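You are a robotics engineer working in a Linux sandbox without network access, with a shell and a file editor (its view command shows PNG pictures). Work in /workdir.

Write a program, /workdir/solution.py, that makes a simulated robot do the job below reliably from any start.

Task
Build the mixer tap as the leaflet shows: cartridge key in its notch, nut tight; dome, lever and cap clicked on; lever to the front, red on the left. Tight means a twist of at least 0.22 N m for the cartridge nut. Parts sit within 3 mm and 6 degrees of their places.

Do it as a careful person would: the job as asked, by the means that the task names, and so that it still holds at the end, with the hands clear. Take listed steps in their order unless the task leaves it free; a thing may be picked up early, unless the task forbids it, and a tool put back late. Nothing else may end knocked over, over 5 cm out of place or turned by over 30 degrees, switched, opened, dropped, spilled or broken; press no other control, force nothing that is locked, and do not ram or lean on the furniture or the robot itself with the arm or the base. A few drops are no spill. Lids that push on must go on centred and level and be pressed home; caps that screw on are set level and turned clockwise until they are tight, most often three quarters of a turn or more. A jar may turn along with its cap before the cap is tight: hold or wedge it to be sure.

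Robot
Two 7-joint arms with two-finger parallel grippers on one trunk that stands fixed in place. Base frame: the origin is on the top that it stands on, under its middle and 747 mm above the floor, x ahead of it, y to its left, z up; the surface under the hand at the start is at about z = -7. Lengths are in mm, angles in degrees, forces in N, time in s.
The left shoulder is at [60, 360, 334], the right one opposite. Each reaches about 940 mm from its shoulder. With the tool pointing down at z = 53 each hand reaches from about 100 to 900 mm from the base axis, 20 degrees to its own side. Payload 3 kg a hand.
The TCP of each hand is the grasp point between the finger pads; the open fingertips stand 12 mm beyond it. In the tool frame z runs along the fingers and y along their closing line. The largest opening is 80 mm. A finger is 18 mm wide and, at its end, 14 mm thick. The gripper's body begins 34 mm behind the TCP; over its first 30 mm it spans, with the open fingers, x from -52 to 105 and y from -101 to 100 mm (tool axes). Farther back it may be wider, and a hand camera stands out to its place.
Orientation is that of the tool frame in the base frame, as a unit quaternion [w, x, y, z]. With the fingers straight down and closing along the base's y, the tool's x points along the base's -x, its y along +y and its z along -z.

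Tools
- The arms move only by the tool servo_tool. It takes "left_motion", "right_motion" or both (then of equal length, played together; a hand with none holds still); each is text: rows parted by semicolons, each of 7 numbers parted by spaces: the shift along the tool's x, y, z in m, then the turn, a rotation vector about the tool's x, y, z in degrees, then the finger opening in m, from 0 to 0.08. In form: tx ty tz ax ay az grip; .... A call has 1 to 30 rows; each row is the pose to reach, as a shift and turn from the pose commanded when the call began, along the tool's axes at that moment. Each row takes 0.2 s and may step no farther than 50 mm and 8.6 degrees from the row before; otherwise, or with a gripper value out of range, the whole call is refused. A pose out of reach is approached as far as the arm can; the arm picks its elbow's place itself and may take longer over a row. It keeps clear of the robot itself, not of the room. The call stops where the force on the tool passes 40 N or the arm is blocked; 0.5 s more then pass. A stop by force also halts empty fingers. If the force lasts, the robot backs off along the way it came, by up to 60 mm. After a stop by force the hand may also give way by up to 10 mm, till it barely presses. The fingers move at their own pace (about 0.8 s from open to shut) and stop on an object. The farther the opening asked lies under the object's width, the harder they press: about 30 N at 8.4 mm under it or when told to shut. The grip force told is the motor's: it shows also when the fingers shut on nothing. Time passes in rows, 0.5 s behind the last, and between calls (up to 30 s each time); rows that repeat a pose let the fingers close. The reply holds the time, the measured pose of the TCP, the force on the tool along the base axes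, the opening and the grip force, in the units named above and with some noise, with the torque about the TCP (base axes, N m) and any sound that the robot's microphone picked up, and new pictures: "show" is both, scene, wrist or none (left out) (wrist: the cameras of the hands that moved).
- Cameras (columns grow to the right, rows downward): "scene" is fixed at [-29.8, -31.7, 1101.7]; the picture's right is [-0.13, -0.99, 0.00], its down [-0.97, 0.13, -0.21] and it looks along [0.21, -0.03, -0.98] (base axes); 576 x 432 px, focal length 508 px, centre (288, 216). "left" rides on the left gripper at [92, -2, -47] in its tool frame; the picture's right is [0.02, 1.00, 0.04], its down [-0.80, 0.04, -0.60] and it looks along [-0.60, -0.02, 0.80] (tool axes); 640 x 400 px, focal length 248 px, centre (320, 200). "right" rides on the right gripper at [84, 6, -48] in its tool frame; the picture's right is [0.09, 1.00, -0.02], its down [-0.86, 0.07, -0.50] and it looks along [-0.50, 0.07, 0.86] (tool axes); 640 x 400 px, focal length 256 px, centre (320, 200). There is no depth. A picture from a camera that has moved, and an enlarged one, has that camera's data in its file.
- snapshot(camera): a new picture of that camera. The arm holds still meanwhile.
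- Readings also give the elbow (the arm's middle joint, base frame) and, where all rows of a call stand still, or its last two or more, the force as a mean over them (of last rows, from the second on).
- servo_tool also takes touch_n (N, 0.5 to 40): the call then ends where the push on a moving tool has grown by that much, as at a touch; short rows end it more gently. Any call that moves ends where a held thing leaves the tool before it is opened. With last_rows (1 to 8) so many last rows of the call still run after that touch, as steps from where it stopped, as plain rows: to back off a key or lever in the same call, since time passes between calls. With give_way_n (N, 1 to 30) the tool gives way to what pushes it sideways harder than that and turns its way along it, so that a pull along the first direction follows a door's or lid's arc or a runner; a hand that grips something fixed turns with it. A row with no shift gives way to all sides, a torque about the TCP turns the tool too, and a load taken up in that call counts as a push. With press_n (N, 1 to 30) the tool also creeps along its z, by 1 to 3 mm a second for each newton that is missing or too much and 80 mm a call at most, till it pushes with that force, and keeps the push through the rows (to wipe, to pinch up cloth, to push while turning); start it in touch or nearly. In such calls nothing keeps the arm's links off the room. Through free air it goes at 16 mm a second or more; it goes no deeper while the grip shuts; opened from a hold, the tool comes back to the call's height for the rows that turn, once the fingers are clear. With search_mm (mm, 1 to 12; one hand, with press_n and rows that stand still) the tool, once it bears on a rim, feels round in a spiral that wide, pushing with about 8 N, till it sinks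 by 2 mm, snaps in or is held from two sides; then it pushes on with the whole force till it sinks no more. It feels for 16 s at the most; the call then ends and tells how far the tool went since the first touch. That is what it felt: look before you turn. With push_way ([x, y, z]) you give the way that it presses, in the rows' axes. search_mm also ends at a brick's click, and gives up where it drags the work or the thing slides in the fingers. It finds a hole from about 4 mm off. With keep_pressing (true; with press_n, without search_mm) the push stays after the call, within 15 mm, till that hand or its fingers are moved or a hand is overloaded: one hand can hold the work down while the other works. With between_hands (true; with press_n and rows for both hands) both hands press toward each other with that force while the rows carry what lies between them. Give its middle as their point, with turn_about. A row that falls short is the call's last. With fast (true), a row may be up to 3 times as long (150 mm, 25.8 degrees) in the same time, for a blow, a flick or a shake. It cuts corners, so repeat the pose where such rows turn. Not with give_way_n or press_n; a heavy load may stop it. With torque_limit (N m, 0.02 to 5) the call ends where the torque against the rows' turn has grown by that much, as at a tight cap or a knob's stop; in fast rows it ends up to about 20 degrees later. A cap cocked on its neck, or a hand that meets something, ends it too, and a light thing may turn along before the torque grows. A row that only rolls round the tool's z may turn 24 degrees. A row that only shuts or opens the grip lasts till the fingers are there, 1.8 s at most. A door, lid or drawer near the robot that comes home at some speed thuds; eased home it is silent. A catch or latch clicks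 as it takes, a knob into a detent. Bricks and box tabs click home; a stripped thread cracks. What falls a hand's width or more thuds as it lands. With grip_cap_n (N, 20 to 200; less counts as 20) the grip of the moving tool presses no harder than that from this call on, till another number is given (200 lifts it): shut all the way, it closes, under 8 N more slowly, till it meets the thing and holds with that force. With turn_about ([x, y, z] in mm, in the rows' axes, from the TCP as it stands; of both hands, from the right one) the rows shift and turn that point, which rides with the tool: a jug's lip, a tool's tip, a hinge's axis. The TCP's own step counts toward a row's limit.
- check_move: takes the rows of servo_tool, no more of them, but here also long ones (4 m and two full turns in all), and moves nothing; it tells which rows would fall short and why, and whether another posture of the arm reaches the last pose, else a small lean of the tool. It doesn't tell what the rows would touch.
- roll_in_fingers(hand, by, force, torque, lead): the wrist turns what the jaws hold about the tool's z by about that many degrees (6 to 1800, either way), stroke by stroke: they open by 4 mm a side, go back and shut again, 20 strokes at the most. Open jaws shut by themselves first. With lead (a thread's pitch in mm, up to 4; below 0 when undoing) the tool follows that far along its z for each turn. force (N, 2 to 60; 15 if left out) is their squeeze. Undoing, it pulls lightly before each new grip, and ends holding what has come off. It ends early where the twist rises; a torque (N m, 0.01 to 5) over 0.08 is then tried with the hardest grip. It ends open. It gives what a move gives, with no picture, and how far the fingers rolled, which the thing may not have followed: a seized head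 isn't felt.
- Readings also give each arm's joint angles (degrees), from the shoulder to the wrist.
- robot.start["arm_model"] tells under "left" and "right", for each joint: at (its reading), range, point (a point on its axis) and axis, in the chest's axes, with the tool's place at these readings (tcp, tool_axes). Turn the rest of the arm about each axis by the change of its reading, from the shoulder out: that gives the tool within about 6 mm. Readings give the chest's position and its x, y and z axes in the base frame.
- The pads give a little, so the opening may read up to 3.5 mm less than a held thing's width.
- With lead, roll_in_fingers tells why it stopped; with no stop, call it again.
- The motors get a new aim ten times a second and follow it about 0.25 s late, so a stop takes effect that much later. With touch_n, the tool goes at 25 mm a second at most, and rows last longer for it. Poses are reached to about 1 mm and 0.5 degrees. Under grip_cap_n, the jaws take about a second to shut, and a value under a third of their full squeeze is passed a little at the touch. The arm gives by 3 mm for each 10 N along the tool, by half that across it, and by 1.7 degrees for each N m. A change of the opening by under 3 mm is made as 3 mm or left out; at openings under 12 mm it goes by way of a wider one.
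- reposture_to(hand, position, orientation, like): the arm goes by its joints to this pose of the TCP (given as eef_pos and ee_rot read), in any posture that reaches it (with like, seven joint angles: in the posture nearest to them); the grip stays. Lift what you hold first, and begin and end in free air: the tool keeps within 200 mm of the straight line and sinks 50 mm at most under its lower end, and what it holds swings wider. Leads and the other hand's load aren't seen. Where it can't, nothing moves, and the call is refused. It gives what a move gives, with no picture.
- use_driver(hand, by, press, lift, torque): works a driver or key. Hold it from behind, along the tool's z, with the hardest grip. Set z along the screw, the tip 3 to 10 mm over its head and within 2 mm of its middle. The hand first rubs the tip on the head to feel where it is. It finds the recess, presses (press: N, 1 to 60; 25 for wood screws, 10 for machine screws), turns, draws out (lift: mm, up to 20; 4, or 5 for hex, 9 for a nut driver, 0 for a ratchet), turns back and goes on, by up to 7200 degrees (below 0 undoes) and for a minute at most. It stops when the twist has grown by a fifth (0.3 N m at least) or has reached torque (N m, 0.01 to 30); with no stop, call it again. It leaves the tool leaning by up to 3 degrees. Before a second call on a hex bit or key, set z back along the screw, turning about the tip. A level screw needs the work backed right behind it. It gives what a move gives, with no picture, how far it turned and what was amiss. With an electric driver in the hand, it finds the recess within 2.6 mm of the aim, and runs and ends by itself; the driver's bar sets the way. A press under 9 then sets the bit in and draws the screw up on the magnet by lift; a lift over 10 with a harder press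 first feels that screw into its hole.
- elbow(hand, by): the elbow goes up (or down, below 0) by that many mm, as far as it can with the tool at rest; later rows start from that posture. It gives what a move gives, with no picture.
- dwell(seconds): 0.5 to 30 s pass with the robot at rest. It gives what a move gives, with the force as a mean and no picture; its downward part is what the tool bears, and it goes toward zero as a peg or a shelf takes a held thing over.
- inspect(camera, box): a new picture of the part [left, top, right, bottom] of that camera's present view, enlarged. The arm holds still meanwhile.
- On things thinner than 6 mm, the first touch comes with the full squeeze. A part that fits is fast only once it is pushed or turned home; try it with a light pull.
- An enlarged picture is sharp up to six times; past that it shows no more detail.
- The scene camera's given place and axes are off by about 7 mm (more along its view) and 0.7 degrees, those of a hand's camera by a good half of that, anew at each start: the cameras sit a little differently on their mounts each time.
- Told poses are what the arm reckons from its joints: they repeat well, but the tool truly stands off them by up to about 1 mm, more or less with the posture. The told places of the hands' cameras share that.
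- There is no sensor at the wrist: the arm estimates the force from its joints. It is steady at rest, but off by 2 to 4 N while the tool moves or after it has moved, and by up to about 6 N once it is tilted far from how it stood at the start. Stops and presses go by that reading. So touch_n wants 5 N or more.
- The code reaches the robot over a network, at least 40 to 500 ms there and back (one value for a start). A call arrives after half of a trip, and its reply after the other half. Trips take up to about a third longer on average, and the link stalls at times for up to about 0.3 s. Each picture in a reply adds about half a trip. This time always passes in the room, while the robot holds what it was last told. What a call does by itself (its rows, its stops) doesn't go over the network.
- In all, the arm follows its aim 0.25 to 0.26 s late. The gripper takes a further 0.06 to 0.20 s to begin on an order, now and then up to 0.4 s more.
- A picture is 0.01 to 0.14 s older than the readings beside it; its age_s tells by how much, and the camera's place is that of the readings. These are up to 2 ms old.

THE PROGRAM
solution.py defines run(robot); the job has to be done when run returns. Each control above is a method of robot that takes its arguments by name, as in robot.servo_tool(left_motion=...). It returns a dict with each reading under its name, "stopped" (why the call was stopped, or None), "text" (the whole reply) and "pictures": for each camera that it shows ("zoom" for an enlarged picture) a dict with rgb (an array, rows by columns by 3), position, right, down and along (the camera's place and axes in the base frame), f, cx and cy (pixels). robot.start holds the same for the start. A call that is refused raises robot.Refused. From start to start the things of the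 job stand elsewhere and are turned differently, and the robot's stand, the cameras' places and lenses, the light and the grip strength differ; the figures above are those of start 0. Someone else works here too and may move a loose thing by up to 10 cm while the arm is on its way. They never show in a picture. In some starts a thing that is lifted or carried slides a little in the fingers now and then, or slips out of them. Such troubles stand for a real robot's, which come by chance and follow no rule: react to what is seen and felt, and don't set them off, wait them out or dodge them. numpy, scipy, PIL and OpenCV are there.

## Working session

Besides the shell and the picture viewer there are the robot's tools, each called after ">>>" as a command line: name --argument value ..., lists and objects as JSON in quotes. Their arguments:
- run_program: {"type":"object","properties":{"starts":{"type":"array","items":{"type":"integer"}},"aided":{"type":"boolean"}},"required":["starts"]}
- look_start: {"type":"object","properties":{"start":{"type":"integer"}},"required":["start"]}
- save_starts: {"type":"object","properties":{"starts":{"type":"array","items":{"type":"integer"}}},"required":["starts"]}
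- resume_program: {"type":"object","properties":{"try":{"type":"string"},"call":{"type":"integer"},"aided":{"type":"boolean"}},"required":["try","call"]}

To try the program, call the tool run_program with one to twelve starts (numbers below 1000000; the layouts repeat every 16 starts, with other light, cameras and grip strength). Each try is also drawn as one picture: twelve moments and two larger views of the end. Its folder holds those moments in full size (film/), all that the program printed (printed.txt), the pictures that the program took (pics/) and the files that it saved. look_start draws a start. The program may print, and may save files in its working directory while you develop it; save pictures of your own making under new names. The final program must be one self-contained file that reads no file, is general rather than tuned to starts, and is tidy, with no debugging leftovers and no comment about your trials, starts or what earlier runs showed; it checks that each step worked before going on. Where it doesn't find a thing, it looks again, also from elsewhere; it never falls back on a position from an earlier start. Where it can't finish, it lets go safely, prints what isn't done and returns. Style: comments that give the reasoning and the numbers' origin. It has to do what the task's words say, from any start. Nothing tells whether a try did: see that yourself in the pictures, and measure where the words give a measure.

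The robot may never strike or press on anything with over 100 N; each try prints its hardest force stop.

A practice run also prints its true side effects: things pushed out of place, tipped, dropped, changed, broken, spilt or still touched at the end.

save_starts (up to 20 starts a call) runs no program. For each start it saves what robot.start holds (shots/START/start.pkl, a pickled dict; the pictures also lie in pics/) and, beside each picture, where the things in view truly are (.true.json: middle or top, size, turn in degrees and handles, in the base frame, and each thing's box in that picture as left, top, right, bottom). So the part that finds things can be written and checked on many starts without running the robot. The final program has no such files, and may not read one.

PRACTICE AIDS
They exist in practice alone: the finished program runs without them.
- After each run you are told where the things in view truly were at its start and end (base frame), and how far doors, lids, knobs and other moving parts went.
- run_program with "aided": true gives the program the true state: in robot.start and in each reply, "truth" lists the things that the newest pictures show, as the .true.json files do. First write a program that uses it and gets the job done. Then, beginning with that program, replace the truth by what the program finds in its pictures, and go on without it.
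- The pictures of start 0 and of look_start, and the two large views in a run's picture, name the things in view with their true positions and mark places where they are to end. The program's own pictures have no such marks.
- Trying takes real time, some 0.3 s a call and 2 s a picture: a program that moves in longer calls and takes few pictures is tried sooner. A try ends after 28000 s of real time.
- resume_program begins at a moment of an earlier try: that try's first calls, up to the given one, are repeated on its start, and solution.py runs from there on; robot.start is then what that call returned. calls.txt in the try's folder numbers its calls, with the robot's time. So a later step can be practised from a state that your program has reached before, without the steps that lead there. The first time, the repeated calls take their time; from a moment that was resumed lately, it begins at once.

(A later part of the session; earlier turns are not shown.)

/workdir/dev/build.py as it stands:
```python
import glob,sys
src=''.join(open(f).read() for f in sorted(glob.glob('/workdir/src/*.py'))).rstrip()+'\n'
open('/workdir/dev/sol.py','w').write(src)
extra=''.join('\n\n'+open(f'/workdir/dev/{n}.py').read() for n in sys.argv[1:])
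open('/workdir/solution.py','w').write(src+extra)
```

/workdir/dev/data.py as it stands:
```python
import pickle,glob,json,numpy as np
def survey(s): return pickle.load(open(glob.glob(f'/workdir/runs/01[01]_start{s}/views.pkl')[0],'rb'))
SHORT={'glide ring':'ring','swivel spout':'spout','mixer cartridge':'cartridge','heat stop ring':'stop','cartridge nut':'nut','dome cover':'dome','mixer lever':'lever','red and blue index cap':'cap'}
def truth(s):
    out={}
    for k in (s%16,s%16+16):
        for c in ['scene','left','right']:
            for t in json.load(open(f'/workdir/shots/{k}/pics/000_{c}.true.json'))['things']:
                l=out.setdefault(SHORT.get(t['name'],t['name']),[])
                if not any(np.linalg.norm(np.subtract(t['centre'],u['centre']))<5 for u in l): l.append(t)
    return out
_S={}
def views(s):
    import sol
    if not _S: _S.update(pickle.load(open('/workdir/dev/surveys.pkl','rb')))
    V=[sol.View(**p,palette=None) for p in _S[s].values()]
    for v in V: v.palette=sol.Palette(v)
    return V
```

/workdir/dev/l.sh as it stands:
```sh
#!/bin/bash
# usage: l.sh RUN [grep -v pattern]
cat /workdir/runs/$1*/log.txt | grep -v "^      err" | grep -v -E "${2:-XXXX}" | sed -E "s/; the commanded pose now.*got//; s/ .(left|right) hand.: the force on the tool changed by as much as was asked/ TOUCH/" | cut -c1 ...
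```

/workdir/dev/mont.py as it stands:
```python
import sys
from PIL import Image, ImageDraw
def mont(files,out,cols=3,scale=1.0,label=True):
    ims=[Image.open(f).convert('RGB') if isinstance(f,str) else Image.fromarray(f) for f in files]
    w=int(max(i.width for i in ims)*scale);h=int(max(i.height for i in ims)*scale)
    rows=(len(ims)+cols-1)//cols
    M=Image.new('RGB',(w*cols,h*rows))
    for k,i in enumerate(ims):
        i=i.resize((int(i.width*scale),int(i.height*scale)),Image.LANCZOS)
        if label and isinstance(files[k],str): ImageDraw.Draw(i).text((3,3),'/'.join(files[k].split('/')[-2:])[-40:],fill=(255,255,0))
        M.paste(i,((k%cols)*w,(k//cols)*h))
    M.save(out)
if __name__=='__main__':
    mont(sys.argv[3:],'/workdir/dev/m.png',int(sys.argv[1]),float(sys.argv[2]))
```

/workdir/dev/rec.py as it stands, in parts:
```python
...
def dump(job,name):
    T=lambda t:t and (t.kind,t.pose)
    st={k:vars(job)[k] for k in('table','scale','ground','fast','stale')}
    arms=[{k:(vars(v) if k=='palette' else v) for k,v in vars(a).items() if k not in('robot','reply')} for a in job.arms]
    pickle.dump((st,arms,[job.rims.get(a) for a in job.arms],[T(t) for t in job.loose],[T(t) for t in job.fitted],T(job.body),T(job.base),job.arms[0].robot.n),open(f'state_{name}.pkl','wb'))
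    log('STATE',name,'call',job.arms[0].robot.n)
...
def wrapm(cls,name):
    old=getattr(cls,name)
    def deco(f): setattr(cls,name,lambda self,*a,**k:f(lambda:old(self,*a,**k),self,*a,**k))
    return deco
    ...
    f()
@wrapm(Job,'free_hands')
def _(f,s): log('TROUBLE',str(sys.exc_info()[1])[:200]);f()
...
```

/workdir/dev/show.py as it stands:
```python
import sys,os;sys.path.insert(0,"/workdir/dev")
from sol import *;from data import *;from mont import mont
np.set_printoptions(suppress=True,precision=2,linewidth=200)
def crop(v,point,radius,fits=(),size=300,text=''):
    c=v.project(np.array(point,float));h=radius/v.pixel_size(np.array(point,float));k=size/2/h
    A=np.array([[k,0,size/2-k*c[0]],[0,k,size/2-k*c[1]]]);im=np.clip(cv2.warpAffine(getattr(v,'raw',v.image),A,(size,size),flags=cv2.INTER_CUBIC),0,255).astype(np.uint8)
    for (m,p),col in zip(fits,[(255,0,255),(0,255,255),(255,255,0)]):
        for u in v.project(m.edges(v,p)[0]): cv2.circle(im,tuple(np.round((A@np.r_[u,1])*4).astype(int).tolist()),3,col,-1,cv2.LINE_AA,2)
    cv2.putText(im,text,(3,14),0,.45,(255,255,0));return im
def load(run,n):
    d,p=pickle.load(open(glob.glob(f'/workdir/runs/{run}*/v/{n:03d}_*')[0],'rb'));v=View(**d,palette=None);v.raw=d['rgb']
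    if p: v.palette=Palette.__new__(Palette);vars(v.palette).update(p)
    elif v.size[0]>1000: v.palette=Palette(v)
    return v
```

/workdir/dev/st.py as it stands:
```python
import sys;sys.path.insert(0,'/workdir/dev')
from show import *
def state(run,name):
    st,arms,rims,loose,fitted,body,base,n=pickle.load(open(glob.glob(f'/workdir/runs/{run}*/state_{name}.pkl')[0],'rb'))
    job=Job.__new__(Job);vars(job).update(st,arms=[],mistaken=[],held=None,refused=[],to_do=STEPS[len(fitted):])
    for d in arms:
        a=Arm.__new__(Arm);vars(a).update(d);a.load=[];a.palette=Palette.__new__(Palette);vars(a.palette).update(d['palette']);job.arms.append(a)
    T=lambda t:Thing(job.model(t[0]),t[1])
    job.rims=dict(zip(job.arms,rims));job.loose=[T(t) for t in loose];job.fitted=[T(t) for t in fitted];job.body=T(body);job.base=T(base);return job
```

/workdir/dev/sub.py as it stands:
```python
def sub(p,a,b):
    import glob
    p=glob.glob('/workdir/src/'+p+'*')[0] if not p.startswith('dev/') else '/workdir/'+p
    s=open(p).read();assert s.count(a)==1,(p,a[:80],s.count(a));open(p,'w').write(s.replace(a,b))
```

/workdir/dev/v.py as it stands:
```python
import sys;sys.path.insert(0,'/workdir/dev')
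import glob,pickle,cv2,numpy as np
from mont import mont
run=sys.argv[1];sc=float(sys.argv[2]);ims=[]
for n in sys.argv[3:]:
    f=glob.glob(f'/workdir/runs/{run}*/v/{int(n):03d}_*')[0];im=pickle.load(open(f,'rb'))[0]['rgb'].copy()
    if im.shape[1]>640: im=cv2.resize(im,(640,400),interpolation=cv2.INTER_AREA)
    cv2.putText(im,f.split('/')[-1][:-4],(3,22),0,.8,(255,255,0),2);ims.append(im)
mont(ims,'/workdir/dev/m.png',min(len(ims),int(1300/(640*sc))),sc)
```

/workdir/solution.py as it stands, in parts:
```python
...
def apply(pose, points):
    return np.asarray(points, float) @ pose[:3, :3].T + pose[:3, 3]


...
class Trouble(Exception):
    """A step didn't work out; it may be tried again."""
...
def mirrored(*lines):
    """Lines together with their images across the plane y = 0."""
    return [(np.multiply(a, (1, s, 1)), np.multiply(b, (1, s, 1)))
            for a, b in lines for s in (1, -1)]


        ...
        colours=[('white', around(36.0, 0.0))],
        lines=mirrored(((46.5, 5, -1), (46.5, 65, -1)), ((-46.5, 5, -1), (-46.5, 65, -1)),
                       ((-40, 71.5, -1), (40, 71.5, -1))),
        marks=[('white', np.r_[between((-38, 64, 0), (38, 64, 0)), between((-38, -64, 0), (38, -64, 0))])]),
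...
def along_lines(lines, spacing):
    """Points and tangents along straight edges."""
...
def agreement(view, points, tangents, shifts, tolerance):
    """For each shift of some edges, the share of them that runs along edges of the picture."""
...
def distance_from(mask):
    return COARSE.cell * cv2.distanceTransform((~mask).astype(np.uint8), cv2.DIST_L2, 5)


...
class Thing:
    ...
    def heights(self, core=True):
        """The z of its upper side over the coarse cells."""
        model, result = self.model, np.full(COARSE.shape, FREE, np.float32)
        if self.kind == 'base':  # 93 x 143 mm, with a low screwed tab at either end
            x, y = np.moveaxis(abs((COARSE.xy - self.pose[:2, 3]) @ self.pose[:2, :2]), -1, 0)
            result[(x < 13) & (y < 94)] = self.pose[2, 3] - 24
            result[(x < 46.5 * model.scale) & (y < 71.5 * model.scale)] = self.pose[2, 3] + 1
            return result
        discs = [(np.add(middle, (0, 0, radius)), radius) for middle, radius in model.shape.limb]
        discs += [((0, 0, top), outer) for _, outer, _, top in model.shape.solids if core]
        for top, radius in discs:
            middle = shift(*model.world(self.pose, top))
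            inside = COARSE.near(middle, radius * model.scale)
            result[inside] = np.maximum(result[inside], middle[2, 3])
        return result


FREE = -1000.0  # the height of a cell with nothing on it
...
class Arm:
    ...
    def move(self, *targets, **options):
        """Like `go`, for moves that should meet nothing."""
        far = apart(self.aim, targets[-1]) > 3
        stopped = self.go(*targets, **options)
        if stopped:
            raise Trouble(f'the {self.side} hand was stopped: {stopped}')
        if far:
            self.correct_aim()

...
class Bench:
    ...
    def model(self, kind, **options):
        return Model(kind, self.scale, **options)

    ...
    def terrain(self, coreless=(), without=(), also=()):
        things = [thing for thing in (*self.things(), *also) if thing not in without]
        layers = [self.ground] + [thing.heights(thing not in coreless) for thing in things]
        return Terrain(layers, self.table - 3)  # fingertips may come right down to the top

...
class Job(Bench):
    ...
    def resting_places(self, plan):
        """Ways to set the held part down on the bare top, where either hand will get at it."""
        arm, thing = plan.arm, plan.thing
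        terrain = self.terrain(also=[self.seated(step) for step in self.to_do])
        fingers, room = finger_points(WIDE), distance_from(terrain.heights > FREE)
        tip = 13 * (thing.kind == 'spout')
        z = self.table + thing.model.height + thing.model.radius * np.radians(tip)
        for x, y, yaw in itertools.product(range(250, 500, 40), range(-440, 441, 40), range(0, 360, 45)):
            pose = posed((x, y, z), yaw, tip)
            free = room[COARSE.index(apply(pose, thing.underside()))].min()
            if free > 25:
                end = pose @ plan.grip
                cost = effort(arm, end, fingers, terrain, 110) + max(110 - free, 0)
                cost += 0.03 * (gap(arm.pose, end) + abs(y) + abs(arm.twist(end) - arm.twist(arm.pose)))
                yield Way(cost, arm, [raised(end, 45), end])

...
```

View /workdir/dev/m.png

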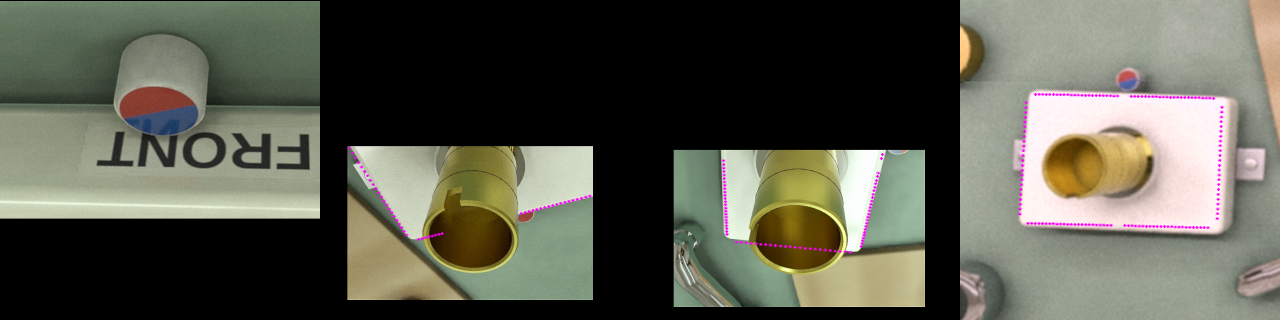

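```bash
cd /workdir && cat > /tmp/t.py <<'EOF'
from st import *
j=state('031',0);v=load('031',19);d=np.arange(44,54,.1)
for z in (-j.base.model.height,):
    p,t=along_lines([((0,-30,z),(0,25,z))],1);p=apply(j.base.pose,p);t=t@j.base.pose[:3,:3].T
    sc=agreement(v,p,t,-d[:,None]*j.base.pose[:3,0],.2);print(z,d[sc.argmax()],d[sc.argmax()]/j.scale,sc.max(),j.table)
EOF
dev/py /tmp/t.py; dev/py - <<'EOF'
from sub import sub
sub('2',"""        lines=mirrored(((46.5, 5, -1), (46.5, 65, -1)), ((-46.5, 5, -1), (-46.5, 65, -1)),
                       ((-40, 71.5, -1), (40, 71.5, -1))),""","""        lines=mirrored(((49.2, 5, -1), (49.2, 65, -1)), ((-49.2, 5, -1), (-49.2, 65, -1)),
                       ((-40, 73.8, -1), (40, 73.8, -1))),""")
sub('4',"# 93 x 143 mm, with","# 100 x 149 mm, with")
sub('4',"(x < 46.5 * model.scale) & (y < 71.5 * model.scale)","(x < 50 * model.scale) & (y < 74.5 * model.scale)")
sub('7',"distance_from(terrain.heights > FREE)","distance_from(terrain.heights > self.table)")
sub('5',"""raise Trouble(f'the {self.side} hand was stopped: {stopped}')""","""raise Trouble(f'the {self.side} hand was held up ({stopped.split(";")[0]})')""")
sub('dev/rec.py',"@wrapm(Job,'free_hands')","""@wrapm(Job,'make_room')
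def _(f,s):
    if not os.path.exists('state_r.pkl'): dump(s,'r')
    f()
@wrapm(Job,'free_hands')""")
open('/workdir/dev/rec.py','a').write("""
_print=print
def print(*a,**k):
    if 'file' in k or not str(a[0]).startswith('Trying'): _print(*a,**k)
""")
EOF
python3 dev/build.py; python3 -m pyflakes solution.py; python3 dev/build.py rec guard
```

```text
-29.54953407280424 45.20000000000002 47.41868337239157 0.554167461549849 -7.341065625969378
python3.13: No module named pyflakes
```

>>> run_program --starts '[0,2,3,4,5,6,10,15]'

```text
start 0: the program ran to its end; ended at 563 s after 284 calls; force stops 0; side effects: tap glide was dropped, not set down; picture: runs/032_start0/film.png
truly, at the start (base frame, mm): glide ring middle [143.0, 162.0, 14.0], turned 75.0 degrees; swivel spout middle [254.0, -89.0, 15.0], turned 94.0 degrees; glide ring middle [133.0, 87.0, 14.0], turned 57.0 degrees; mixer cartridge middle [397.0, -410.0, 23.0], turned 81.0 degrees; heat stop ring middle [122.0, 15.0, 15.0], turned 27.0 degrees; cartridge nut middle [88.0, -243.0, 1.0], turned 18.0 degrees; dome cover middle [400.0, -118.0, 6.0], turned -6.0 degrees; mixer lever middle [229.0, -579.0, 9.0], turned -13.0 degrees; red and blue index cap middle [223.0, -201.0, -1.0], turned 89.0 degrees; leaflet middle [543.0, -262.0, 125.0], turned -90.0 degrees; tap grease carton middle [610.0, 271.0, 12.0], turned -104.0 degrees; pipe clips carton middle [583.0, -650.0, 26.0], turned -92.0 degrees
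truly, at the end (base frame, mm): glide ring middle [143.0, 162.0, 14.0], turned 75.0 degrees; swivel spout middle [254.0, -89.0, 15.0], turned 94.0 degrees; glide ring middle [202.0, 27.0, 4.0], turned 28.0 degrees; mixer cartridge middle [397.0, -410.0, 23.0], turned 81.0 degrees; heat stop ring middle [122.0, 15.0, 15.0], turned 27.0 degrees; cartridge nut middle [88.0, -243.0, 1.0], turned 18.0 degrees; dome cover middle [400.0, -118.0, 6.0], turned -6.0 degrees; mixer lever middle [229.0, -579.0, 9.0], turned -13.0 degrees; red and blue index cap middle [223.0, -201.0, -1.0], turned 89.0 degrees
Giving up: no hand gets at the lower glide ring
Not done: lower glide ring, spout, upper glide ring, cartridge, cartridge nut, heat stop ring, dome, lever, red and blue cap

start 2: the program ran to its end; ended at 789 s after 482 calls; force stops 0; side effects: none; picture: runs/032_start2/film.png
truly, at the start (base frame, mm): glide ring middle [144.0, 197.0, 12.0], turned 117.0 degrees; swivel spout middle [380.0, 102.0, 14.0], turned 28.0 degrees; glide ring middle [168.0, 128.0, 12.0], turned 119.0 degrees; mixer cartridge middle [198.0, -442.0, 22.0], turned 63.0 degrees; heat stop ring middle [190.0, 58.0, 13.0], turned 44.0 degrees; cartridge nut middle [269.0, -197.0, 0.0], turned -160.0 degrees; dome cover middle [443.0, -161.0, 5.0], turned 159.0 degrees; mixer lever middle [387.0, -352.0, 8.0], turned 52.0 degrees; red and blue index cap middle [278.0, -61.0, -2.0], turned 20.0 degrees; leaflet middle [624.0, 17.0, 124.0], turned -83.0 degrees; tap grease carton middle [661.0, 508.0, 11.0], turned -129.0 degrees
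truly, at the end (base frame, mm): glide ring middle [335.0, -50.0, 71.0], turned 88.0 degrees; swivel spout middle [283.0, -52.0, 62.0], turned -88.0 degrees; glide ring middle [334.0, -50.0, 30.0], turned 91.0 degrees; dome cover middle [335.0, -50.0, 87.0], turned 154.0 degrees; mixer lever middle [303.0, -51.0, 118.0], turned -87.0 degrees; red and blue index cap middle [278.0, -61.0, -2.0], turned 20.0 degrees
Giving up: no hand gets at the red and blue cap
Not done: red and blue cap

start 3: the program ran to its end; ended at 838 s after 433 calls; force stops 2, the hardest at 44 N; side effects: none; picture: runs/032_start3/film.png
truly, at the start (base frame, mm): glide ring middle [110.0, 145.0, 18.0], turned -100.0 degrees; swivel spout middle [100.0, -92.0, 21.0], turned 95.0 degrees; glide ring middle [120.0, 79.0, 18.0], turned 116.0 degrees; mixer cartridge middle [460.0, -168.0, 30.0], turned -54.0 degrees; heat stop ring middle [129.0, 15.0, 19.0], turned -119.0 degrees; cartridge nut middle [443.0, -284.0, 7.0], turned 60.0 degrees; dome cover middle [108.0, -209.0, 12.0], turned -155.0 degrees; mixer lever middle [299.0, -371.0, 15.0], turned -78.0 degrees; red and blue index cap middle [386.0, -356.0, 5.0], turned -128.0 degrees; leaflet middle [608.0, -85.0, 131.0], turned -81.0 degrees; pipe clips carton middle [677.0, -570.0, 35.0], turned -108.0 degrees
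truly, at the end (base frame, mm): glide ring middle [336.0, -151.0, 80.0], turned -160.0 degrees; swivel spout middle [282.0, -153.0, 71.0], turned -87.0 degrees; glide ring middle [336.0, -150.0, 39.0], turned 70.0 degrees; dome cover middle [336.0, -150.0, 98.0], turned -139.0 degrees; mixer lever middle [304.0, -154.0, 130.0], turned -83.0 degrees; red and blue index cap middle [336.0, -150.0, 141.0], turned -82.0 degrees
The tap is built.

start 4: the program ran to its end; ended at 863 s after 443 calls; force stops 0; side effects: none; picture: runs/032_start4/film.png
truly, at the start (base frame, mm): glide ring middle [254.0, 324.0, 19.0], turned 95.0 degrees; swivel spout middle [189.0, 147.0, 22.0], turned 10.0 degrees; glide ring middle [264.0, 256.0, 19.0], turned 96.0 degrees; mixer cartridge middle [208.0, -196.0, 30.0], turned 70.0 degrees; heat stop ring middle [275.0, 192.0, 20.0], turned 99.0 degrees; cartridge nut middle [273.0, -11.0, 8.0], turned -143.0 degrees; dome cover middle [382.0, -224.0, 13.0], turned -60.0 degrees; mixer lever middle [323.0, -89.0, 16.0], turned -7.0 degrees; red and blue index cap middle [250.0, 54.0, 6.0], turned -109.0 degrees; leaflet middle [636.0, 32.0, 132.0], turned -68.0 degrees; tap parts board middle [312.0, 265.0, 15.0], turned -81.0 degrees; tap grease carton middle [571.0, 615.0, 20.0], turned -129.0 degrees
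truly, at the end (base frame, mm): glide ring middle [361.0, 56.0, 78.0], turned 74.0 degrees; swivel spout middle [311.0, 49.0, 69.0], turned -82.0 degrees; glide ring middle [361.0, 57.0, 38.0], turned 77.0 degrees; mixer cartridge middle [363.0, 57.0, 92.0], turned -79.0 degrees; heat stop ring middle [361.0, 57.0, 102.0], turned 81.0 degrees; dome cover middle [361.0, 56.0, 95.0], turned -33.0 degrees; mixer lever middle [331.0, 50.0, 125.0], turned -78.0 degrees; red and blue index cap middle [361.0, 56.0, 136.0], turned -79.0 degrees
The tap is built.

start 5: the program ran to its end; ended at 805 s after 414 calls; force stops 0; side effects: none; picture: runs/032_start5/film.png
truly, at the start (base frame, mm): glide ring middle [249.0, 262.0, 13.0], turned 73.0 degrees; swivel spout middle [369.0, 202.0, 21.0], turned 127.0 degrees; glide ring middle [242.0, 192.0, 13.0], turned 82.0 degrees; mixer cartridge middle [524.0, -239.0, 25.0], turned 79.0 degrees; heat stop ring middle [237.0, 117.0, 14.0], turned 86.0 degrees; cartridge nut middle [216.0, -193.0, 2.0], turned 78.0 degrees; dome cover middle [257.0, -375.0, 7.0], turned 96.0 degrees; mixer lever middle [441.0, -6.0, 10.0], turned -81.0 degrees; red and blue index cap middle [482.0, -129.0, -1.0], turned 64.0 degrees; leaflet middle [617.0, 25.0, 126.0], turned -83.0 degrees; tap grease carton middle [595.0, 450.0, 13.0], turned -90.0 degrees; tap parts board middle [284.0, 186.0, 9.0], turned -94.0 degrees; pipe clips carton middle [731.0, -581.0, 28.0], turned -38.0 degrees
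truly, at the end (base frame, mm): glide ring middle [366.0, -103.0, 75.0], turned 37.0 degrees; swivel spout middle [314.0, -110.0, 65.0], turned -83.0 degrees; glide ring middle [367.0, -103.0, 33.0], turned 46.0 degrees; mixer cartridge middle [368.0, -102.0, 89.0], turned -80.0 degrees; heat stop ring middle [367.0, -103.0, 100.0], turned 50.0 degrees; cartridge nut middle [366.0, -103.0, 87.0], turned -155.0 degrees; dome cover middle [366.0, -103.0, 92.0], turned 114.0 degrees; mixer lever middle [335.0, -107.0, 124.0], turned -81.0 degrees; red and blue index cap middle [367.0, -102.0, 135.0], turned -81.0 degrees
The tap is built.

start 6: the program ran to its end; ended at 789 s after 416 calls; force stops 0; side effects: none; picture: runs/032_start6/film.png
truly, at the start (base frame, mm): glide ring middle [348.0, 361.0, 20.0], turned 101.0 degrees; swivel spout middle [239.0, 124.0, 20.0], turned 86.0 degrees; glide ring middle [351.0, 294.0, 20.0], turned 92.0 degrees; mixer cartridge middle [197.0, 40.0, 28.0], turned -177.0 degrees; heat stop ring middle [352.0, 228.0, 21.0], turned 40.0 degrees; cartridge nut middle [236.0, 4.0, 6.0], turned -56.0 degrees; dome cover middle [146.0, -37.0, 11.0], turned 85.0 degrees; mixer lever middle [285.0, -236.0, 14.0], turned 18.0 degrees; red and blue index cap middle [268.0, -334.0, 4.0], turned -133.0 degrees; leaflet middle [549.0, -107.0, 130.0], turned -101.0 degrees; tap parts board middle [393.0, 295.0, 15.0], turned -89.0 degrees; tap grease carton middle [735.0, 533.0, 19.0], turned -158.0 degrees
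truly, at the end (base frame, mm): glide ring middle [336.0, 16.0, 76.0], turned 79.0 degrees; swivel spout middle [285.0, 20.0, 67.0], turned -95.0 degrees; glide ring middle [337.0, 16.0, 36.0], turned 72.0 degrees; mixer cartridge middle [338.0, 16.0, 91.0], turned -96.0 degrees; heat stop ring middle [336.0, 16.0, 100.0], turned 36.0 degrees; cartridge nut middle [336.0, 16.0, 88.0], turned 126.0 degrees; dome cover middle [336.0, 16.0, 93.0], turned 56.0 degrees; mixer lever middle [305.0, 19.0, 124.0], turned -95.0 degrees; red and blue index cap middle [336.0, 16.0, 135.0], turned -95.0 degrees
The tap is built.

start 10: the program ran to its end; ended at 1091 s after 642 calls; force stops 3, the hardest at 106 N; side effects: none; picture: runs/032_start10/film.png
truly, at the start (base frame, mm): glide ring middle [331.0, 437.0, 18.0], turned 73.0 degrees; swivel spout middle [77.0, 145.0, 19.0], turned 45.0 degrees; glide ring middle [308.0, 371.0, 18.0], turned -115.0 degrees; mixer cartridge middle [197.0, 166.0, 28.0], turned -101.0 degrees; heat stop ring middle [285.0, 307.0, 19.0], turned -110.0 degrees; cartridge nut middle [50.0, -201.0, 5.0], turned 20.0 degrees; dome cover middle [283.0, -70.0, 10.0], turned -133.0 degrees; mixer lever middle [209.0, 38.0, 13.0], turned -5.0 degrees; red and blue index cap middle [111.0, -52.0, 3.0], turned -18.0 degrees; leaflet middle [552.0, 122.0, 129.0], turned -112.0 degrees; tap parts board middle [348.0, 357.0, 13.0], turned -110.0 degrees; tap grease carton middle [728.0, 489.0, 15.0], turned -135.0 degrees
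truly, at the end (base frame, mm): glide ring middle [296.0, 102.0, 79.0], turned 13.0 degrees; swivel spout middle [243.0, 115.0, 70.0], turned -104.0 degrees; glide ring middle [296.0, 102.0, 37.0], turned -129.0 degrees; mixer cartridge middle [297.0, 101.0, 94.0], turned -104.0 degrees; heat stop ring middle [296.0, 102.0, 105.0], turned -121.0 degrees; dome cover middle [295.0, 102.0, 97.0], turned -125.0 degrees; mixer lever middle [209.0, 38.0, 13.0], turned -5.0 degrees; red and blue index cap middle [290.0, -241.0, 3.0], turned -45.0 degrees; envelopes carton middle [364.0, -961.0, 52.0], turned -100.0 degrees
Giving up: no hand gets at the lever
Not done: lever, red and blue cap

start 15: the program ran to its end; ended at 1270 s after 879 calls; force stops 0; side effects: pressed on workroom wally+ with the arm or base; picture: runs/032_start15/film.png
truly, at the start (base frame, mm): glide ring middle [226.0, 396.0, 19.0], turned -83.0 degrees; swivel spout middle [12.0, 168.0, 20.0], turned -95.0 degrees; glide ring middle [240.0, 322.0, 19.0], turned 93.0 degrees; mixer cartridge middle [243.0, -86.0, 29.0], turned -166.0 degrees; heat stop ring middle [253.0, 255.0, 20.0], turned -155.0 degrees; cartridge nut middle [49.0, -140.0, 6.0], turned 115.0 degrees; dome cover middle [106.0, 11.0, 11.0], turned 63.0 degrees; mixer lever middle [335.0, 146.0, 13.0], turned 154.0 degrees; red and blue index cap middle [177.0, -198.0, 3.0], turned -65.0 degrees; leaflet middle [536.0, 149.0, 129.0], turned -75.0 degrees; tap grease carton middle [507.0, 704.0, 17.0], turned -73.0 degrees; tap parts board middle [283.0, 333.0, 14.0], turned -79.0 degrees
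truly, at the end (base frame, mm): glide ring middle [246.0, 77.0, 78.0], turned 151.0 degrees; swivel spout middle [194.0, 67.0, 69.0], turned -78.0 degrees; mixer cartridge middle [247.0, 79.0, 93.0], turned -79.0 degrees; heat stop ring middle [246.0, 78.0, 103.0], turned -159.0 degrees; cartridge nut middle [246.0, 78.0, 90.0], turned -104.0 degrees; dome cover middle [106.0, 11.0, 11.0], turned 63.0 degrees; mixer lever middle [335.0, 146.0, 13.0], turned 154.0 degrees; red and blue index cap middle [177.0, -198.0, 3.0], turned -65.0 degrees
Giving up: no hand gets at the dome
Not done: dome, lever, red and blue cap
```

```bash
cd /workdir && cp -r src bak/src_032; W=150 dev/l.sh 032_start0 "^ #|   view|FIND" | head -24; for s in 2 3 4 5 6 10 15; do echo == $s; W=130 dev/l.sh 032_start$s "^ #|   view|FIND" | grep -E "TROUBLE|REFUSED|SETDOWN|JIGGLE|False" | head -24; done
```

```text
TAP 0.941 [ 283.08 -182.08   83.39  283.21 -181.79   83.39  283.4  -181.7    83.39] [283.2 -181.8 83.4|y1.0 l0.0] back -1.2 0.78
TAP 0.941 [ 283.59 -182.22   83.22  282.89 -182.02   83.22  283.08 -182.41   83.22] [283.0 -182.3 83.3|y0.5 l0.0] back -1.2 0.69
STATE 0 call 62
LOCATE ring v15 [132.9 87.6 17.3|y-0.0 l0.0] -> [133.1 86.5 16.8|y0.0 l0.3] 0.95
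PLAN right 25 [133.1 88.5 25.4|y90.0 l19.7] rel [0.0 2.1 8.6|y90.0 l20.0] 
HOLD ring v16 [0.6 0.2 0.1] [ 0.1 -0.1  0.1] 0.85 w 46.7
TROUBLE the right hand was held up (stopped in row 8 (right hand): the held thing left the tool)
LOCATE ring v19 [202.4 29.1 10.5|y-0.0 l0.0] -> [202.4 27.7 6.4|y-0.0 l0.2] 0.96
TROUBLE no hand gets at the lower glide ring
LOCATE ring v22 [202.2 27.7 10.5|y-0.0 l0.0] -> [202.2 27.8 6.3|y-0.0 l0.1] 0.97
TROUBLE no hand gets at the lower glide ring
LOCATE ring v25 [202.2 28.1 10.5|y-0.0 l0.0] -> [202.4 27.5 6.3|y0.0 l0.1] 0.96
TROUBLE no hand gets at the lower glide ring
LOCATE ring v28 [202.4 27.4 10.5|y-0.0 l0.0] -> [202.4 27.7 6.3|y0.0 l0.1] 0.98
TROUBLE no hand gets at the lower glide ring
LOCATE ring v31 [202.3 27.8 10.5|y-0.0 l0.0] -> [202.4 27.6 6.1|y0.0 l0.2] 0.98
TROUBLE no hand gets at the lower glide ring
LOCATE ring v34 [203.3 27.8 10.5|y-0.0 l0.0] -> [202.3 27.7 6.1|y0.0 l0.1] 0.97
TROUBLE no hand gets at the lower glide ring
LOCATE ring v37 [202.2 27.6 10.5|y0.0 l0.0] -> [202.2 27.6 6.4|y-0.0 l0.2] 0.97
TROUBLE no hand gets at the lower glide ring
== 2
REFUSED upper glide ring 15
REFUSED cartridge 3
SETDOWN cartridge [410.0 321.0 24.6|y-0.1 l0.1]
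JIGGLE lever 0.8 H 58.6 [-0.52 -0.63]
TROUBLE no hand gets at the red and blue cap
TROUBLE the red and blue cap is not in sight
TROUBLE no hand gets at the red and blue cap
TROUBLE no hand gets at the red and blue cap
TROUBLE no hand gets at the red and blue cap
TROUBLE no hand gets at the red and blue cap
TROUBLE no hand gets at the red and blue cap
TROUBLE no hand gets at the red and blue cap
== 3
TROUBLE the left hand was held up (out of reach)
JIGGLE cartridge 0.8 H 8.2 [ 0.05 -0.41]
REFUSED dome 5
JIGGLE dome 0.8 H 24.1 [0.53 0.43]
JIGGLE dome 1.4 H 26.4 [0.63 0.13]
JIGGLE dome 2.0 H 26.2 [0.13 0.13]
LOWER dome False [0.3 0.2 7.1] H 26.2 
TROUBLE the left hand was held up (stopped in row 16 (left hand): the force on the tool passed its limit at 40 N (the readings are
JIGGLE cap 0.8 H 58.5 [ 0.42 -0.02]
== 4
SETDOWN nut [450.1 -359.6 17.0|y-45.0 l0.2]
SETDOWN cap [490.4 -120.0 12.0|y45.1 l0.2]
TROUBLE no steady way to take the spout
JIGGLE cap 0.8 H 57.7 [-0.36  0.18]
== 5
JIGGLE nut 0.8 H 18.7 [ 0.06 -0.59]
REFUSED dome 24
JIGGLE lever 0.8 H 57.9 [-0.28 -0.6 ]
JIGGLE cap 0.8 H 57.9 [0.56 0.19]
== 6
SETDOWN cartridge [409.6 -439.9 31.2|y-179.9 l0.0]
SETDOWN nut [370.0 -159.5 15.0|y-44.8 l0.2]
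TROUBLE the cartridge nut is not where it was seen
== 10
TROUBLE the right hand was held up (stopped in row 6 (right hand): the force on the tool passed its limit at 106 N (the readings a
TROUBLE the right hand was held up (stopped in row 9 (right hand): the force on the tool passed its limit at 60 N (the readings ar
SETDOWN cartridge [410.5 -159.5 32.9|y-44.8 l0.2]
SETDOWN cap [289.8 -240.6 9.3|y134.8 l0.2]
REFUSED spout 10
REFUSED cartridge nut 7
TROUBLE the right hand was held up (stopped in row 19 (right hand): the force on the tool passed its limit at 69 N (the readings a
JIGGLE stop 0.8 H 23.1 [ 0.36 -0.05]
TROUBLE the dome does not sit well in the fingers
TROUBLE no hand gets at the lever
TROUBLE no hand gets at the lever
TROUBLE no hand gets at the lever
TROUBLE no hand gets at the lever
TROUBLE no hand gets at the lever
TROUBLE no hand gets at the lever
TROUBLE no hand gets at the lever
TROUBLE no hand gets at the lever
== 15
REFUSED lower glide ring 15
TROUBLE no hand gets at the dome
TROUBLE the spout is not in sight
TROUBLE no hand gets at the dome
REFUSED upper glide ring 26
REFUSED upper glide ring 70
TROUBLE the right hand was held up (stopped in row 4 (right hand): the arm was blocked (hand on something outside))
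REFUSED upper glide ring 15
REFUSED upper glide ring 1
REFUSED upper glide ring 1
SETDOWN ring [370.4 -200.0 3.1|y-134.7 l0.2]
TROUBLE the cartridge is not where it was seen
TROUBLE no hand gets at the dome
TROUBLE no hand gets at the dome
REFUSED dome 23
TROUBLE the dome is not where it was seen
TROUBLE no hand gets at the dome
TROUBLE no hand gets at the dome
TROUBLE no hand gets at the dome
TROUBLE no hand gets at the dome
TROUBLE no hand gets at the dome
```

View /workdir/runs/032_start15/film.png

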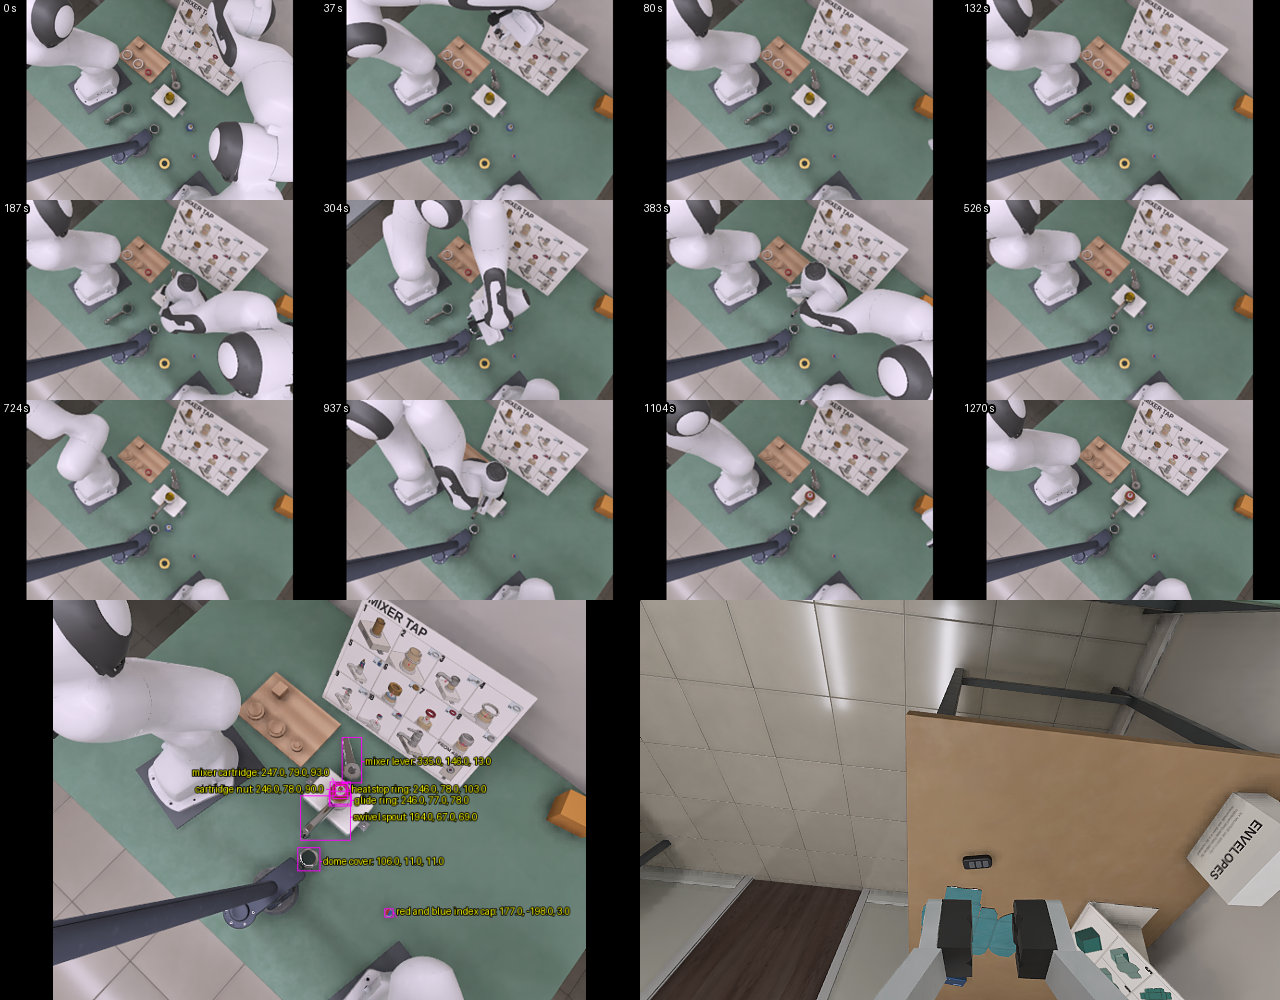

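```bash
cd /workdir && for s in 15 10 3; do echo == $s; W=260 dev/l.sh 032_start$s "   view|FIND" | grep -B4 -E "TROUBLE.*held up" | sed -E 's/stopped in row/row/; s/the force on the tool passed its limit//' | cut -c1-230; done
```

```text
== 15
 #447 s r 17  [531.9,-567.0,309.0] w79.8 F[0,-2,1] T[0.14,0.06,-0.06] q[-3,-4,-20,127,-2,58,2] 
 #448 s r 17  [648.0,-286.2,295.5] w79.8 F[0,-2,0] T[0.21,0.02,0.1] q[12,10,-5,110,1,61,4] 
 #449 s r 16  [616.4,-16.7,294.8] w79.8 F[2,-2,2] T[0.32,0.2,-0.14] q[28,29,2,82,7,83,32] 
 #450 s r 16  [605.2,11.1,296.1] w79.8 F[1,-2,-1] T[0.22,0.03,-0.06] q[30,31,2,78,8,85,35] the right wrist leant on something, up to 167 N | hardest press of base, trunk or arm so far: 160 N | stops so far: 1 | row 4 (right hand):
TROUBLE the right hand was held up (row 4 (right hand): the arm was blocked (hand on something outside))
== 10
 #51 s r 16  [483.8,-497.3,305.7] w80.1 F[0,0,0] T[0.2,-0.09,0.06] q[28,-22,-44,139,-18,58,-42] 
 #52 s r 15  [522.8,-266.6,251.1] w80.1 F[1,-2,0] T[0.29,0.03,-0.02] q[50,-8,-38,139,-7,48,-83] 
 #53 s r 15  [445.9,-46.9,253.7] w79.8 F[3,-2,5] T[0.52,0.02,-0.11] q[63,-3,-24,135,-1,48,-118] 
 #54 s r 15  [412.1,5.8,265.5] w80.1 F[2,-1,1] T[0.1,0.19,-0.06] q[66,-4,-20,135,3,45,-129] stops so far: 1, the hardest at 106 N | row 6 (right hand):  at 106 N (the readings are from after the stop); the comma
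TROUBLE the right hand was held up (row 6 (right hand):  at 106 N (the readings are from after the stop))
--
 #105 s r 16  [484.6,-497.6,304.9] w80.1 F[-1,0,0] T[0.03,-0.08,-0.02] q[37,-25,-52,139,-23,60,-38] stops so far: 1, the hardest at 106 N
 #106 s r 15  [523.2,-266.3,250.8] w80.1 F[0,-1,1] T[0.18,-0.03,0.03] q[68,-11,-56,139,-13,49,-79] stops so far: 1, the hardest at 106 N
 #107 s r 15  [445.4,-47.2,250.7] w80.1 F[0,-2,1] T[0.26,-0.01,-0.02] q[84,-4,-44,135,-4,48,-116] stops so far: 1, the hardest at 106 N
 #108 s r 15  [367.8,51.1,260.9] w80.1 F[0,-1,1] T[0.1,-0.04,-0.09] q[88,-3,-36,134,2,45,-137] stops so far: 2, the hardest at 106 N | row 9 (right hand):  at 60 N (the readings are from after the stop); the com
TROUBLE the right hand was held up (row 9 (right hand):  at 60 N (the readings are from after the stop))
--
 #425 reposture_to l 1 {'hand': 'left', 'position': [201.2, 734.6, 401.1], 'orientation': [0.0, -0.573, 0.82, 0.0], 'like': [-29, -35, -34, 136, -19, 75, 18]} [201.3,734.2,401.4] w80.1 F[1,-1,-1] T[-0.04,0.23,0.12] q[-30,-35,-33,1
 #426 check_move r 18   every row is in reach
 #427 check_move r 13   every row is in reach
 #428 s r 19  [537.5,-528.9,295.5] w79.4 F[0,0,0] T[0.06,-0.05,0.1] q[1,-5,-20,129,-2,56,-1] stops so far: 3, the hardest at 106 N | row 19 (right hand):  at 69 N (the readings are from after the stop); the comm
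TROUBLE the right hand was held up (row 19 (right hand):  at 69 N (the readings are from after the stop))
== 3
 #94 s l 20  [478.4,261.7,248.8] w79.7 F[0,-2,2] T[0.28,0.22,-0.06] q[75,-34,-64,149,-38,47,-39] 
 #95 s l 19  [317.0,-2.7,169.3] w79.7 F[0,0,0] T[0.11,0.13,0.06] q[136,-28,-90,149,-37,33,-76] 
 #96 s l 19  [51.2,-98.8,104.1] w79.7 F[0,0,0] T[0.09,0.09,0.05] q[115,13,-24,143,37,31,-160] left hand out of reach, approached as far as the arm can: row 17 (row 17: the arm would meet the robot's body; short by 4.0 mm and 1.0 d
 #97 s l 19  [51.6,-98.8,104.3] w79.7 F[0,0,0] T[0.09,0.09,0.04] q[115,13,-24,143,37,31,-160] left hand out of reach, approached as far as the arm can: row 1 (row 1: the arm would meet the robot's body; short by 4.0 mm and 1.0 deg
TROUBLE the left hand was held up (out of reach)
--
LOCATE cap v54 [383.4 -356.4 33.2|y50.7 l0.0] -> [387.2 -357.8 14.3|y52.6 l3.1] 0.87
 #370 check_move l 12   every row is in reach
 #371 s l 20  [597.4,-111.1,253.9] w80.0 F[0,-2,3] T[0.08,0.12,0.03] q[23,32,24,89,-22,57,-125] stops so far: 1, the hardest at 44 N
 #372 s l 20  [668.6,118.1,297.5] w80.0 F[1,-3,0] T[0.28,0.25,0.06] q[11,18,14,101,-16,58,-101] stops so far: 2, the hardest at 44 N | row 16 (left hand):  at 40 N (the readings are from after the stop); the com
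TROUBLE the left hand was held up (row 16 (left hand):  at 40 N (the readings are from after the stop))
```

```bash
cd /workdir && ls runs/032_start10/film; grep -E "^ #(54|108|428) " runs/032_start10/log.txt | cut -c100-520; python3 dev/v.py 032_start10 1 7 8
```

```text
00_0s.png
01_40s.png
02_82s.png
03_122s.png
04_178s.png
05_259s.png
06_332s.png
07_462s.png
08_642s.png
09_821s.png
10_960s.png
11_1091s.png
o far: 1, the hardest at 106 N | stopped in row 6 (right hand): the force on the tool passed its limit at 106 N (the readings are from after the stop); the commanded pose is now the measured one
s so far: 2, the hardest at 106 N | stopped in row 9 (right hand): the force on the tool passed its limit at 60 N (the readings are from after the stop); the commanded pose is now the measured one
so far: 3, the hardest at 106 N | stopped in row 19 (right hand): the force on the tool passed its limit at 69 N (the readings are from after the stop); the commanded pose is now the measured one
```

View /workdir/runs/032_start10/film.png

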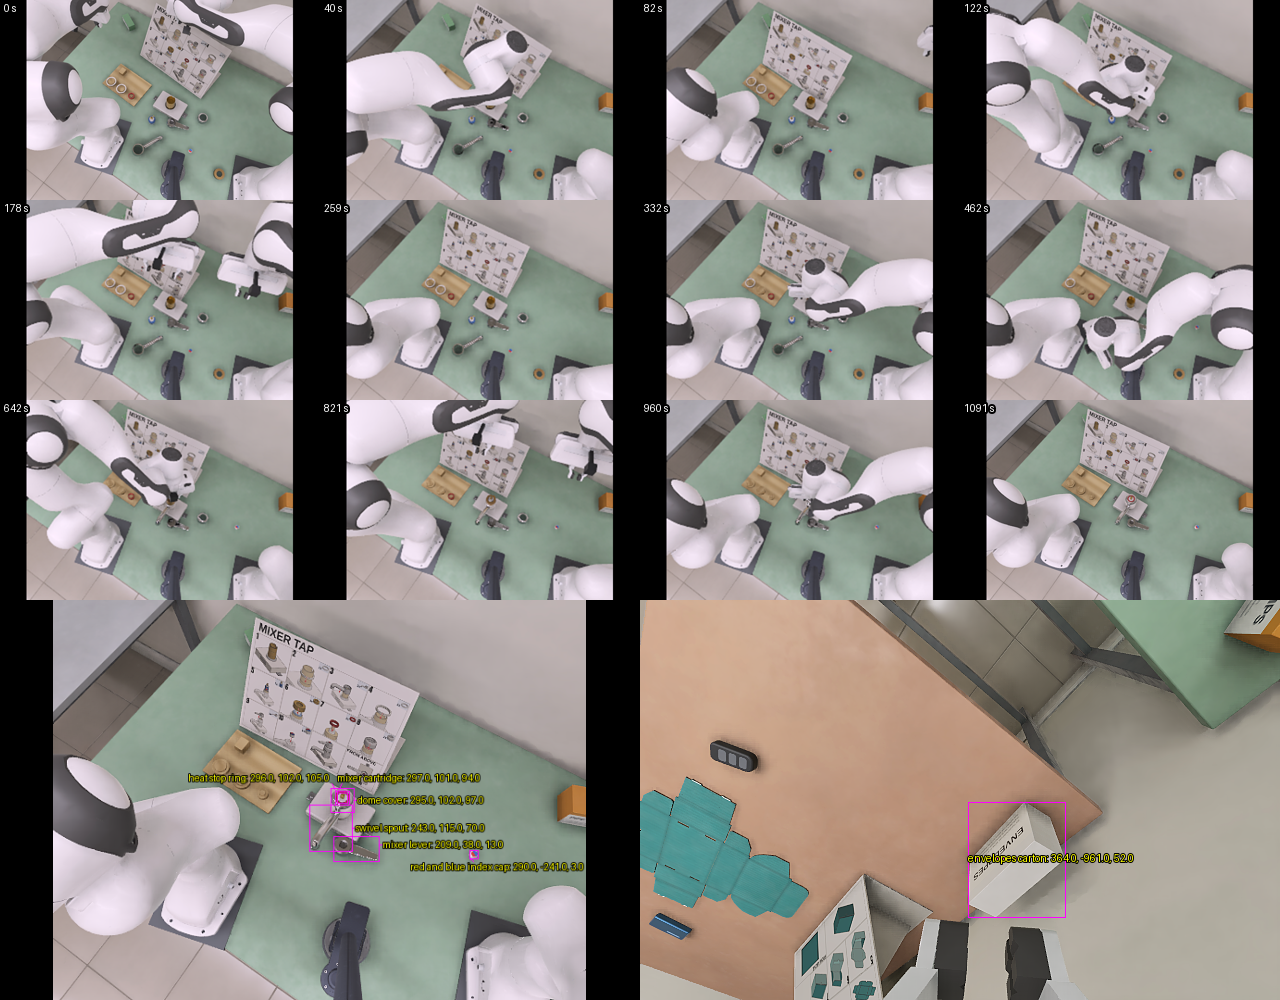

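```bash
cd /workdir && dev/py - <<'EOF'
from data import *
for s in range(16):
    T=truth(s);print(s,[(t['centre'],t['size'],t.get('yaw',t.get('turn'))) for t in T['leaflet']],[t['size'] for t in T.get('tap parts board',[])],T['ring'][0]['size'])
EOF
W=200 dev/l.sh 032_start0 "   view|FIND" | grep -B7 -A2 -E "TROUBLE.*held up"; python3 dev/v.py 032_start0 1 15 16
```

```text
0 [([543.0, -262.0, 125.0], [420.0, 193.0, 265.0], -90.0)] [] [48.0, 48.0, 6.0]
1 [([642.0, -59.0, 129.0], [420.0, 193.0, 265.0], -77.0)] [[227.0, 157.0, 31.0]] [49.0, 49.0, 6.0]
2 [([624.0, 17.0, 124.0], [420.0, 193.0, 265.0], -83.0)] [] [49.0, 49.0, 6.0]
3 [([608.0, -85.0, 131.0], [420.0, 193.0, 265.0], -81.0)] [] [51.0, 51.0, 6.0]
4 [([636.0, 32.0, 132.0], [420.0, 193.0, 265.0], -68.0)] [[213.0, 171.0, 30.0]] [49.0, 49.0, 6.0]
5 [([617.0, 25.0, 126.0], [420.0, 193.0, 265.0], -83.0)] [[234.0, 149.0, 31.0]] [51.0, 51.0, 6.0]
6 [([549.0, -107.0, 130.0], [420.0, 193.0, 265.0], -101.0)] [[211.0, 151.0, 35.0]] [49.0, 49.0, 6.0]
7 [([622.0, -27.0, 127.0], [420.0, 193.0, 265.0], -89.0)] [[233.0, 163.0, 33.0]] [51.0, 51.0, 6.0]
8 [([602.0, 80.0, 123.0], [420.0, 193.0, 265.0], -79.0)] [[224.0, 173.0, 32.0]] [50.0, 50.0, 6.0]
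9 [([602.0, -3.0, 129.0], [420.0, 193.0, 265.0], -97.0)] [[206.0, 155.0, 32.0]] [50.0, 50.0, 6.0]
10 [([552.0, 122.0, 129.0], [420.0, 193.0, 265.0], -112.0)] [[219.0, 152.0, 34.0]] [52.0, 52.0, 6.0]
11 [([583.0, 60.0, 126.0], [420.0, 193.0, 265.0], -101.0)] [[225.0, 160.0, 33.0]] [51.0, 51.0, 6.0]
12 [([610.0, 64.0, 128.0], [420.0, 193.0, 265.0], -86.0)] [] [48.0, 48.0, 6.0]
13 [([533.0, 120.0, 126.0], [420.0, 193.0, 265.0], -100.0)] [[232.0, 158.0, 32.0]] [50.0, 50.0, 6.0]
14 [([615.0, 7.0, 130.0], [420.0, 193.0, 265.0], -77.0)] [[205.0, 149.0, 32.0]] [51.0, 51.0, 6.0]
15 [([536.0, 149.0, 129.0], [420.0, 193.0, 265.0], -75.0)] [[229.0, 157.0, 34.0]] [51.0, 51.0, 6.0]
 #70 s r 10 {'touch_n': 8} [133.6,88.4,36.9] w57.0 F[0,1,1] T[-0.08,-0.01,0.04] q[63,28,17,130,-16,44,3] 
 #71 s r 4 {'touch_n': 8} [133.4,88.9,25.6] w57.0 F[0,1,1] T[-0.03,-0.07,0.09] q[63,29,17,130,-17,43,4] 
 #72 s r 3  [132.9,88.5,25.8] w46.7 F[0,0,0] T[-0.01,-0.08,0.06] q[63,29,17,130,-17,43,4] 
HOLD ring v16 [0.6 0.2 0.1] [ 0.1 -0.1  0.1] 0.85 w 46.7
 #74 s r 6  [133.0,87.8,46.2] w46.7 F[0,1,0] T[-0.28,0.1,-0.03] q[62,26,18,131,-15,45,3] 
 #75 check_move r 9   every row is in reach
 #76 s r 18  [216.3,7.8,92.3] w0.0 F[-1,1,1] T[-0.1,-0.06,0.06] q[52,12,15,142,-7,46,-1] stopped in row 8 (right hand): the held thing left the tool; the commanded pose is now the measured one
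TROUBLE the right hand was held up (stopped in row 8 (right hand): the held thing left the tool)
 #77 s r 3  [216.5,7.8,92.3] w57.0 F[-1,1,1] T[-0.14,-0.06,0.04] q[52,12,15,142,-7,46,-1] 
 #78 s r 3  [216.2,7.7,113.6] w57.0 F[-1,0,0] T[-0.01,-0.04,-0.06] q[51,9,16,142,-5,49,-2] 
```

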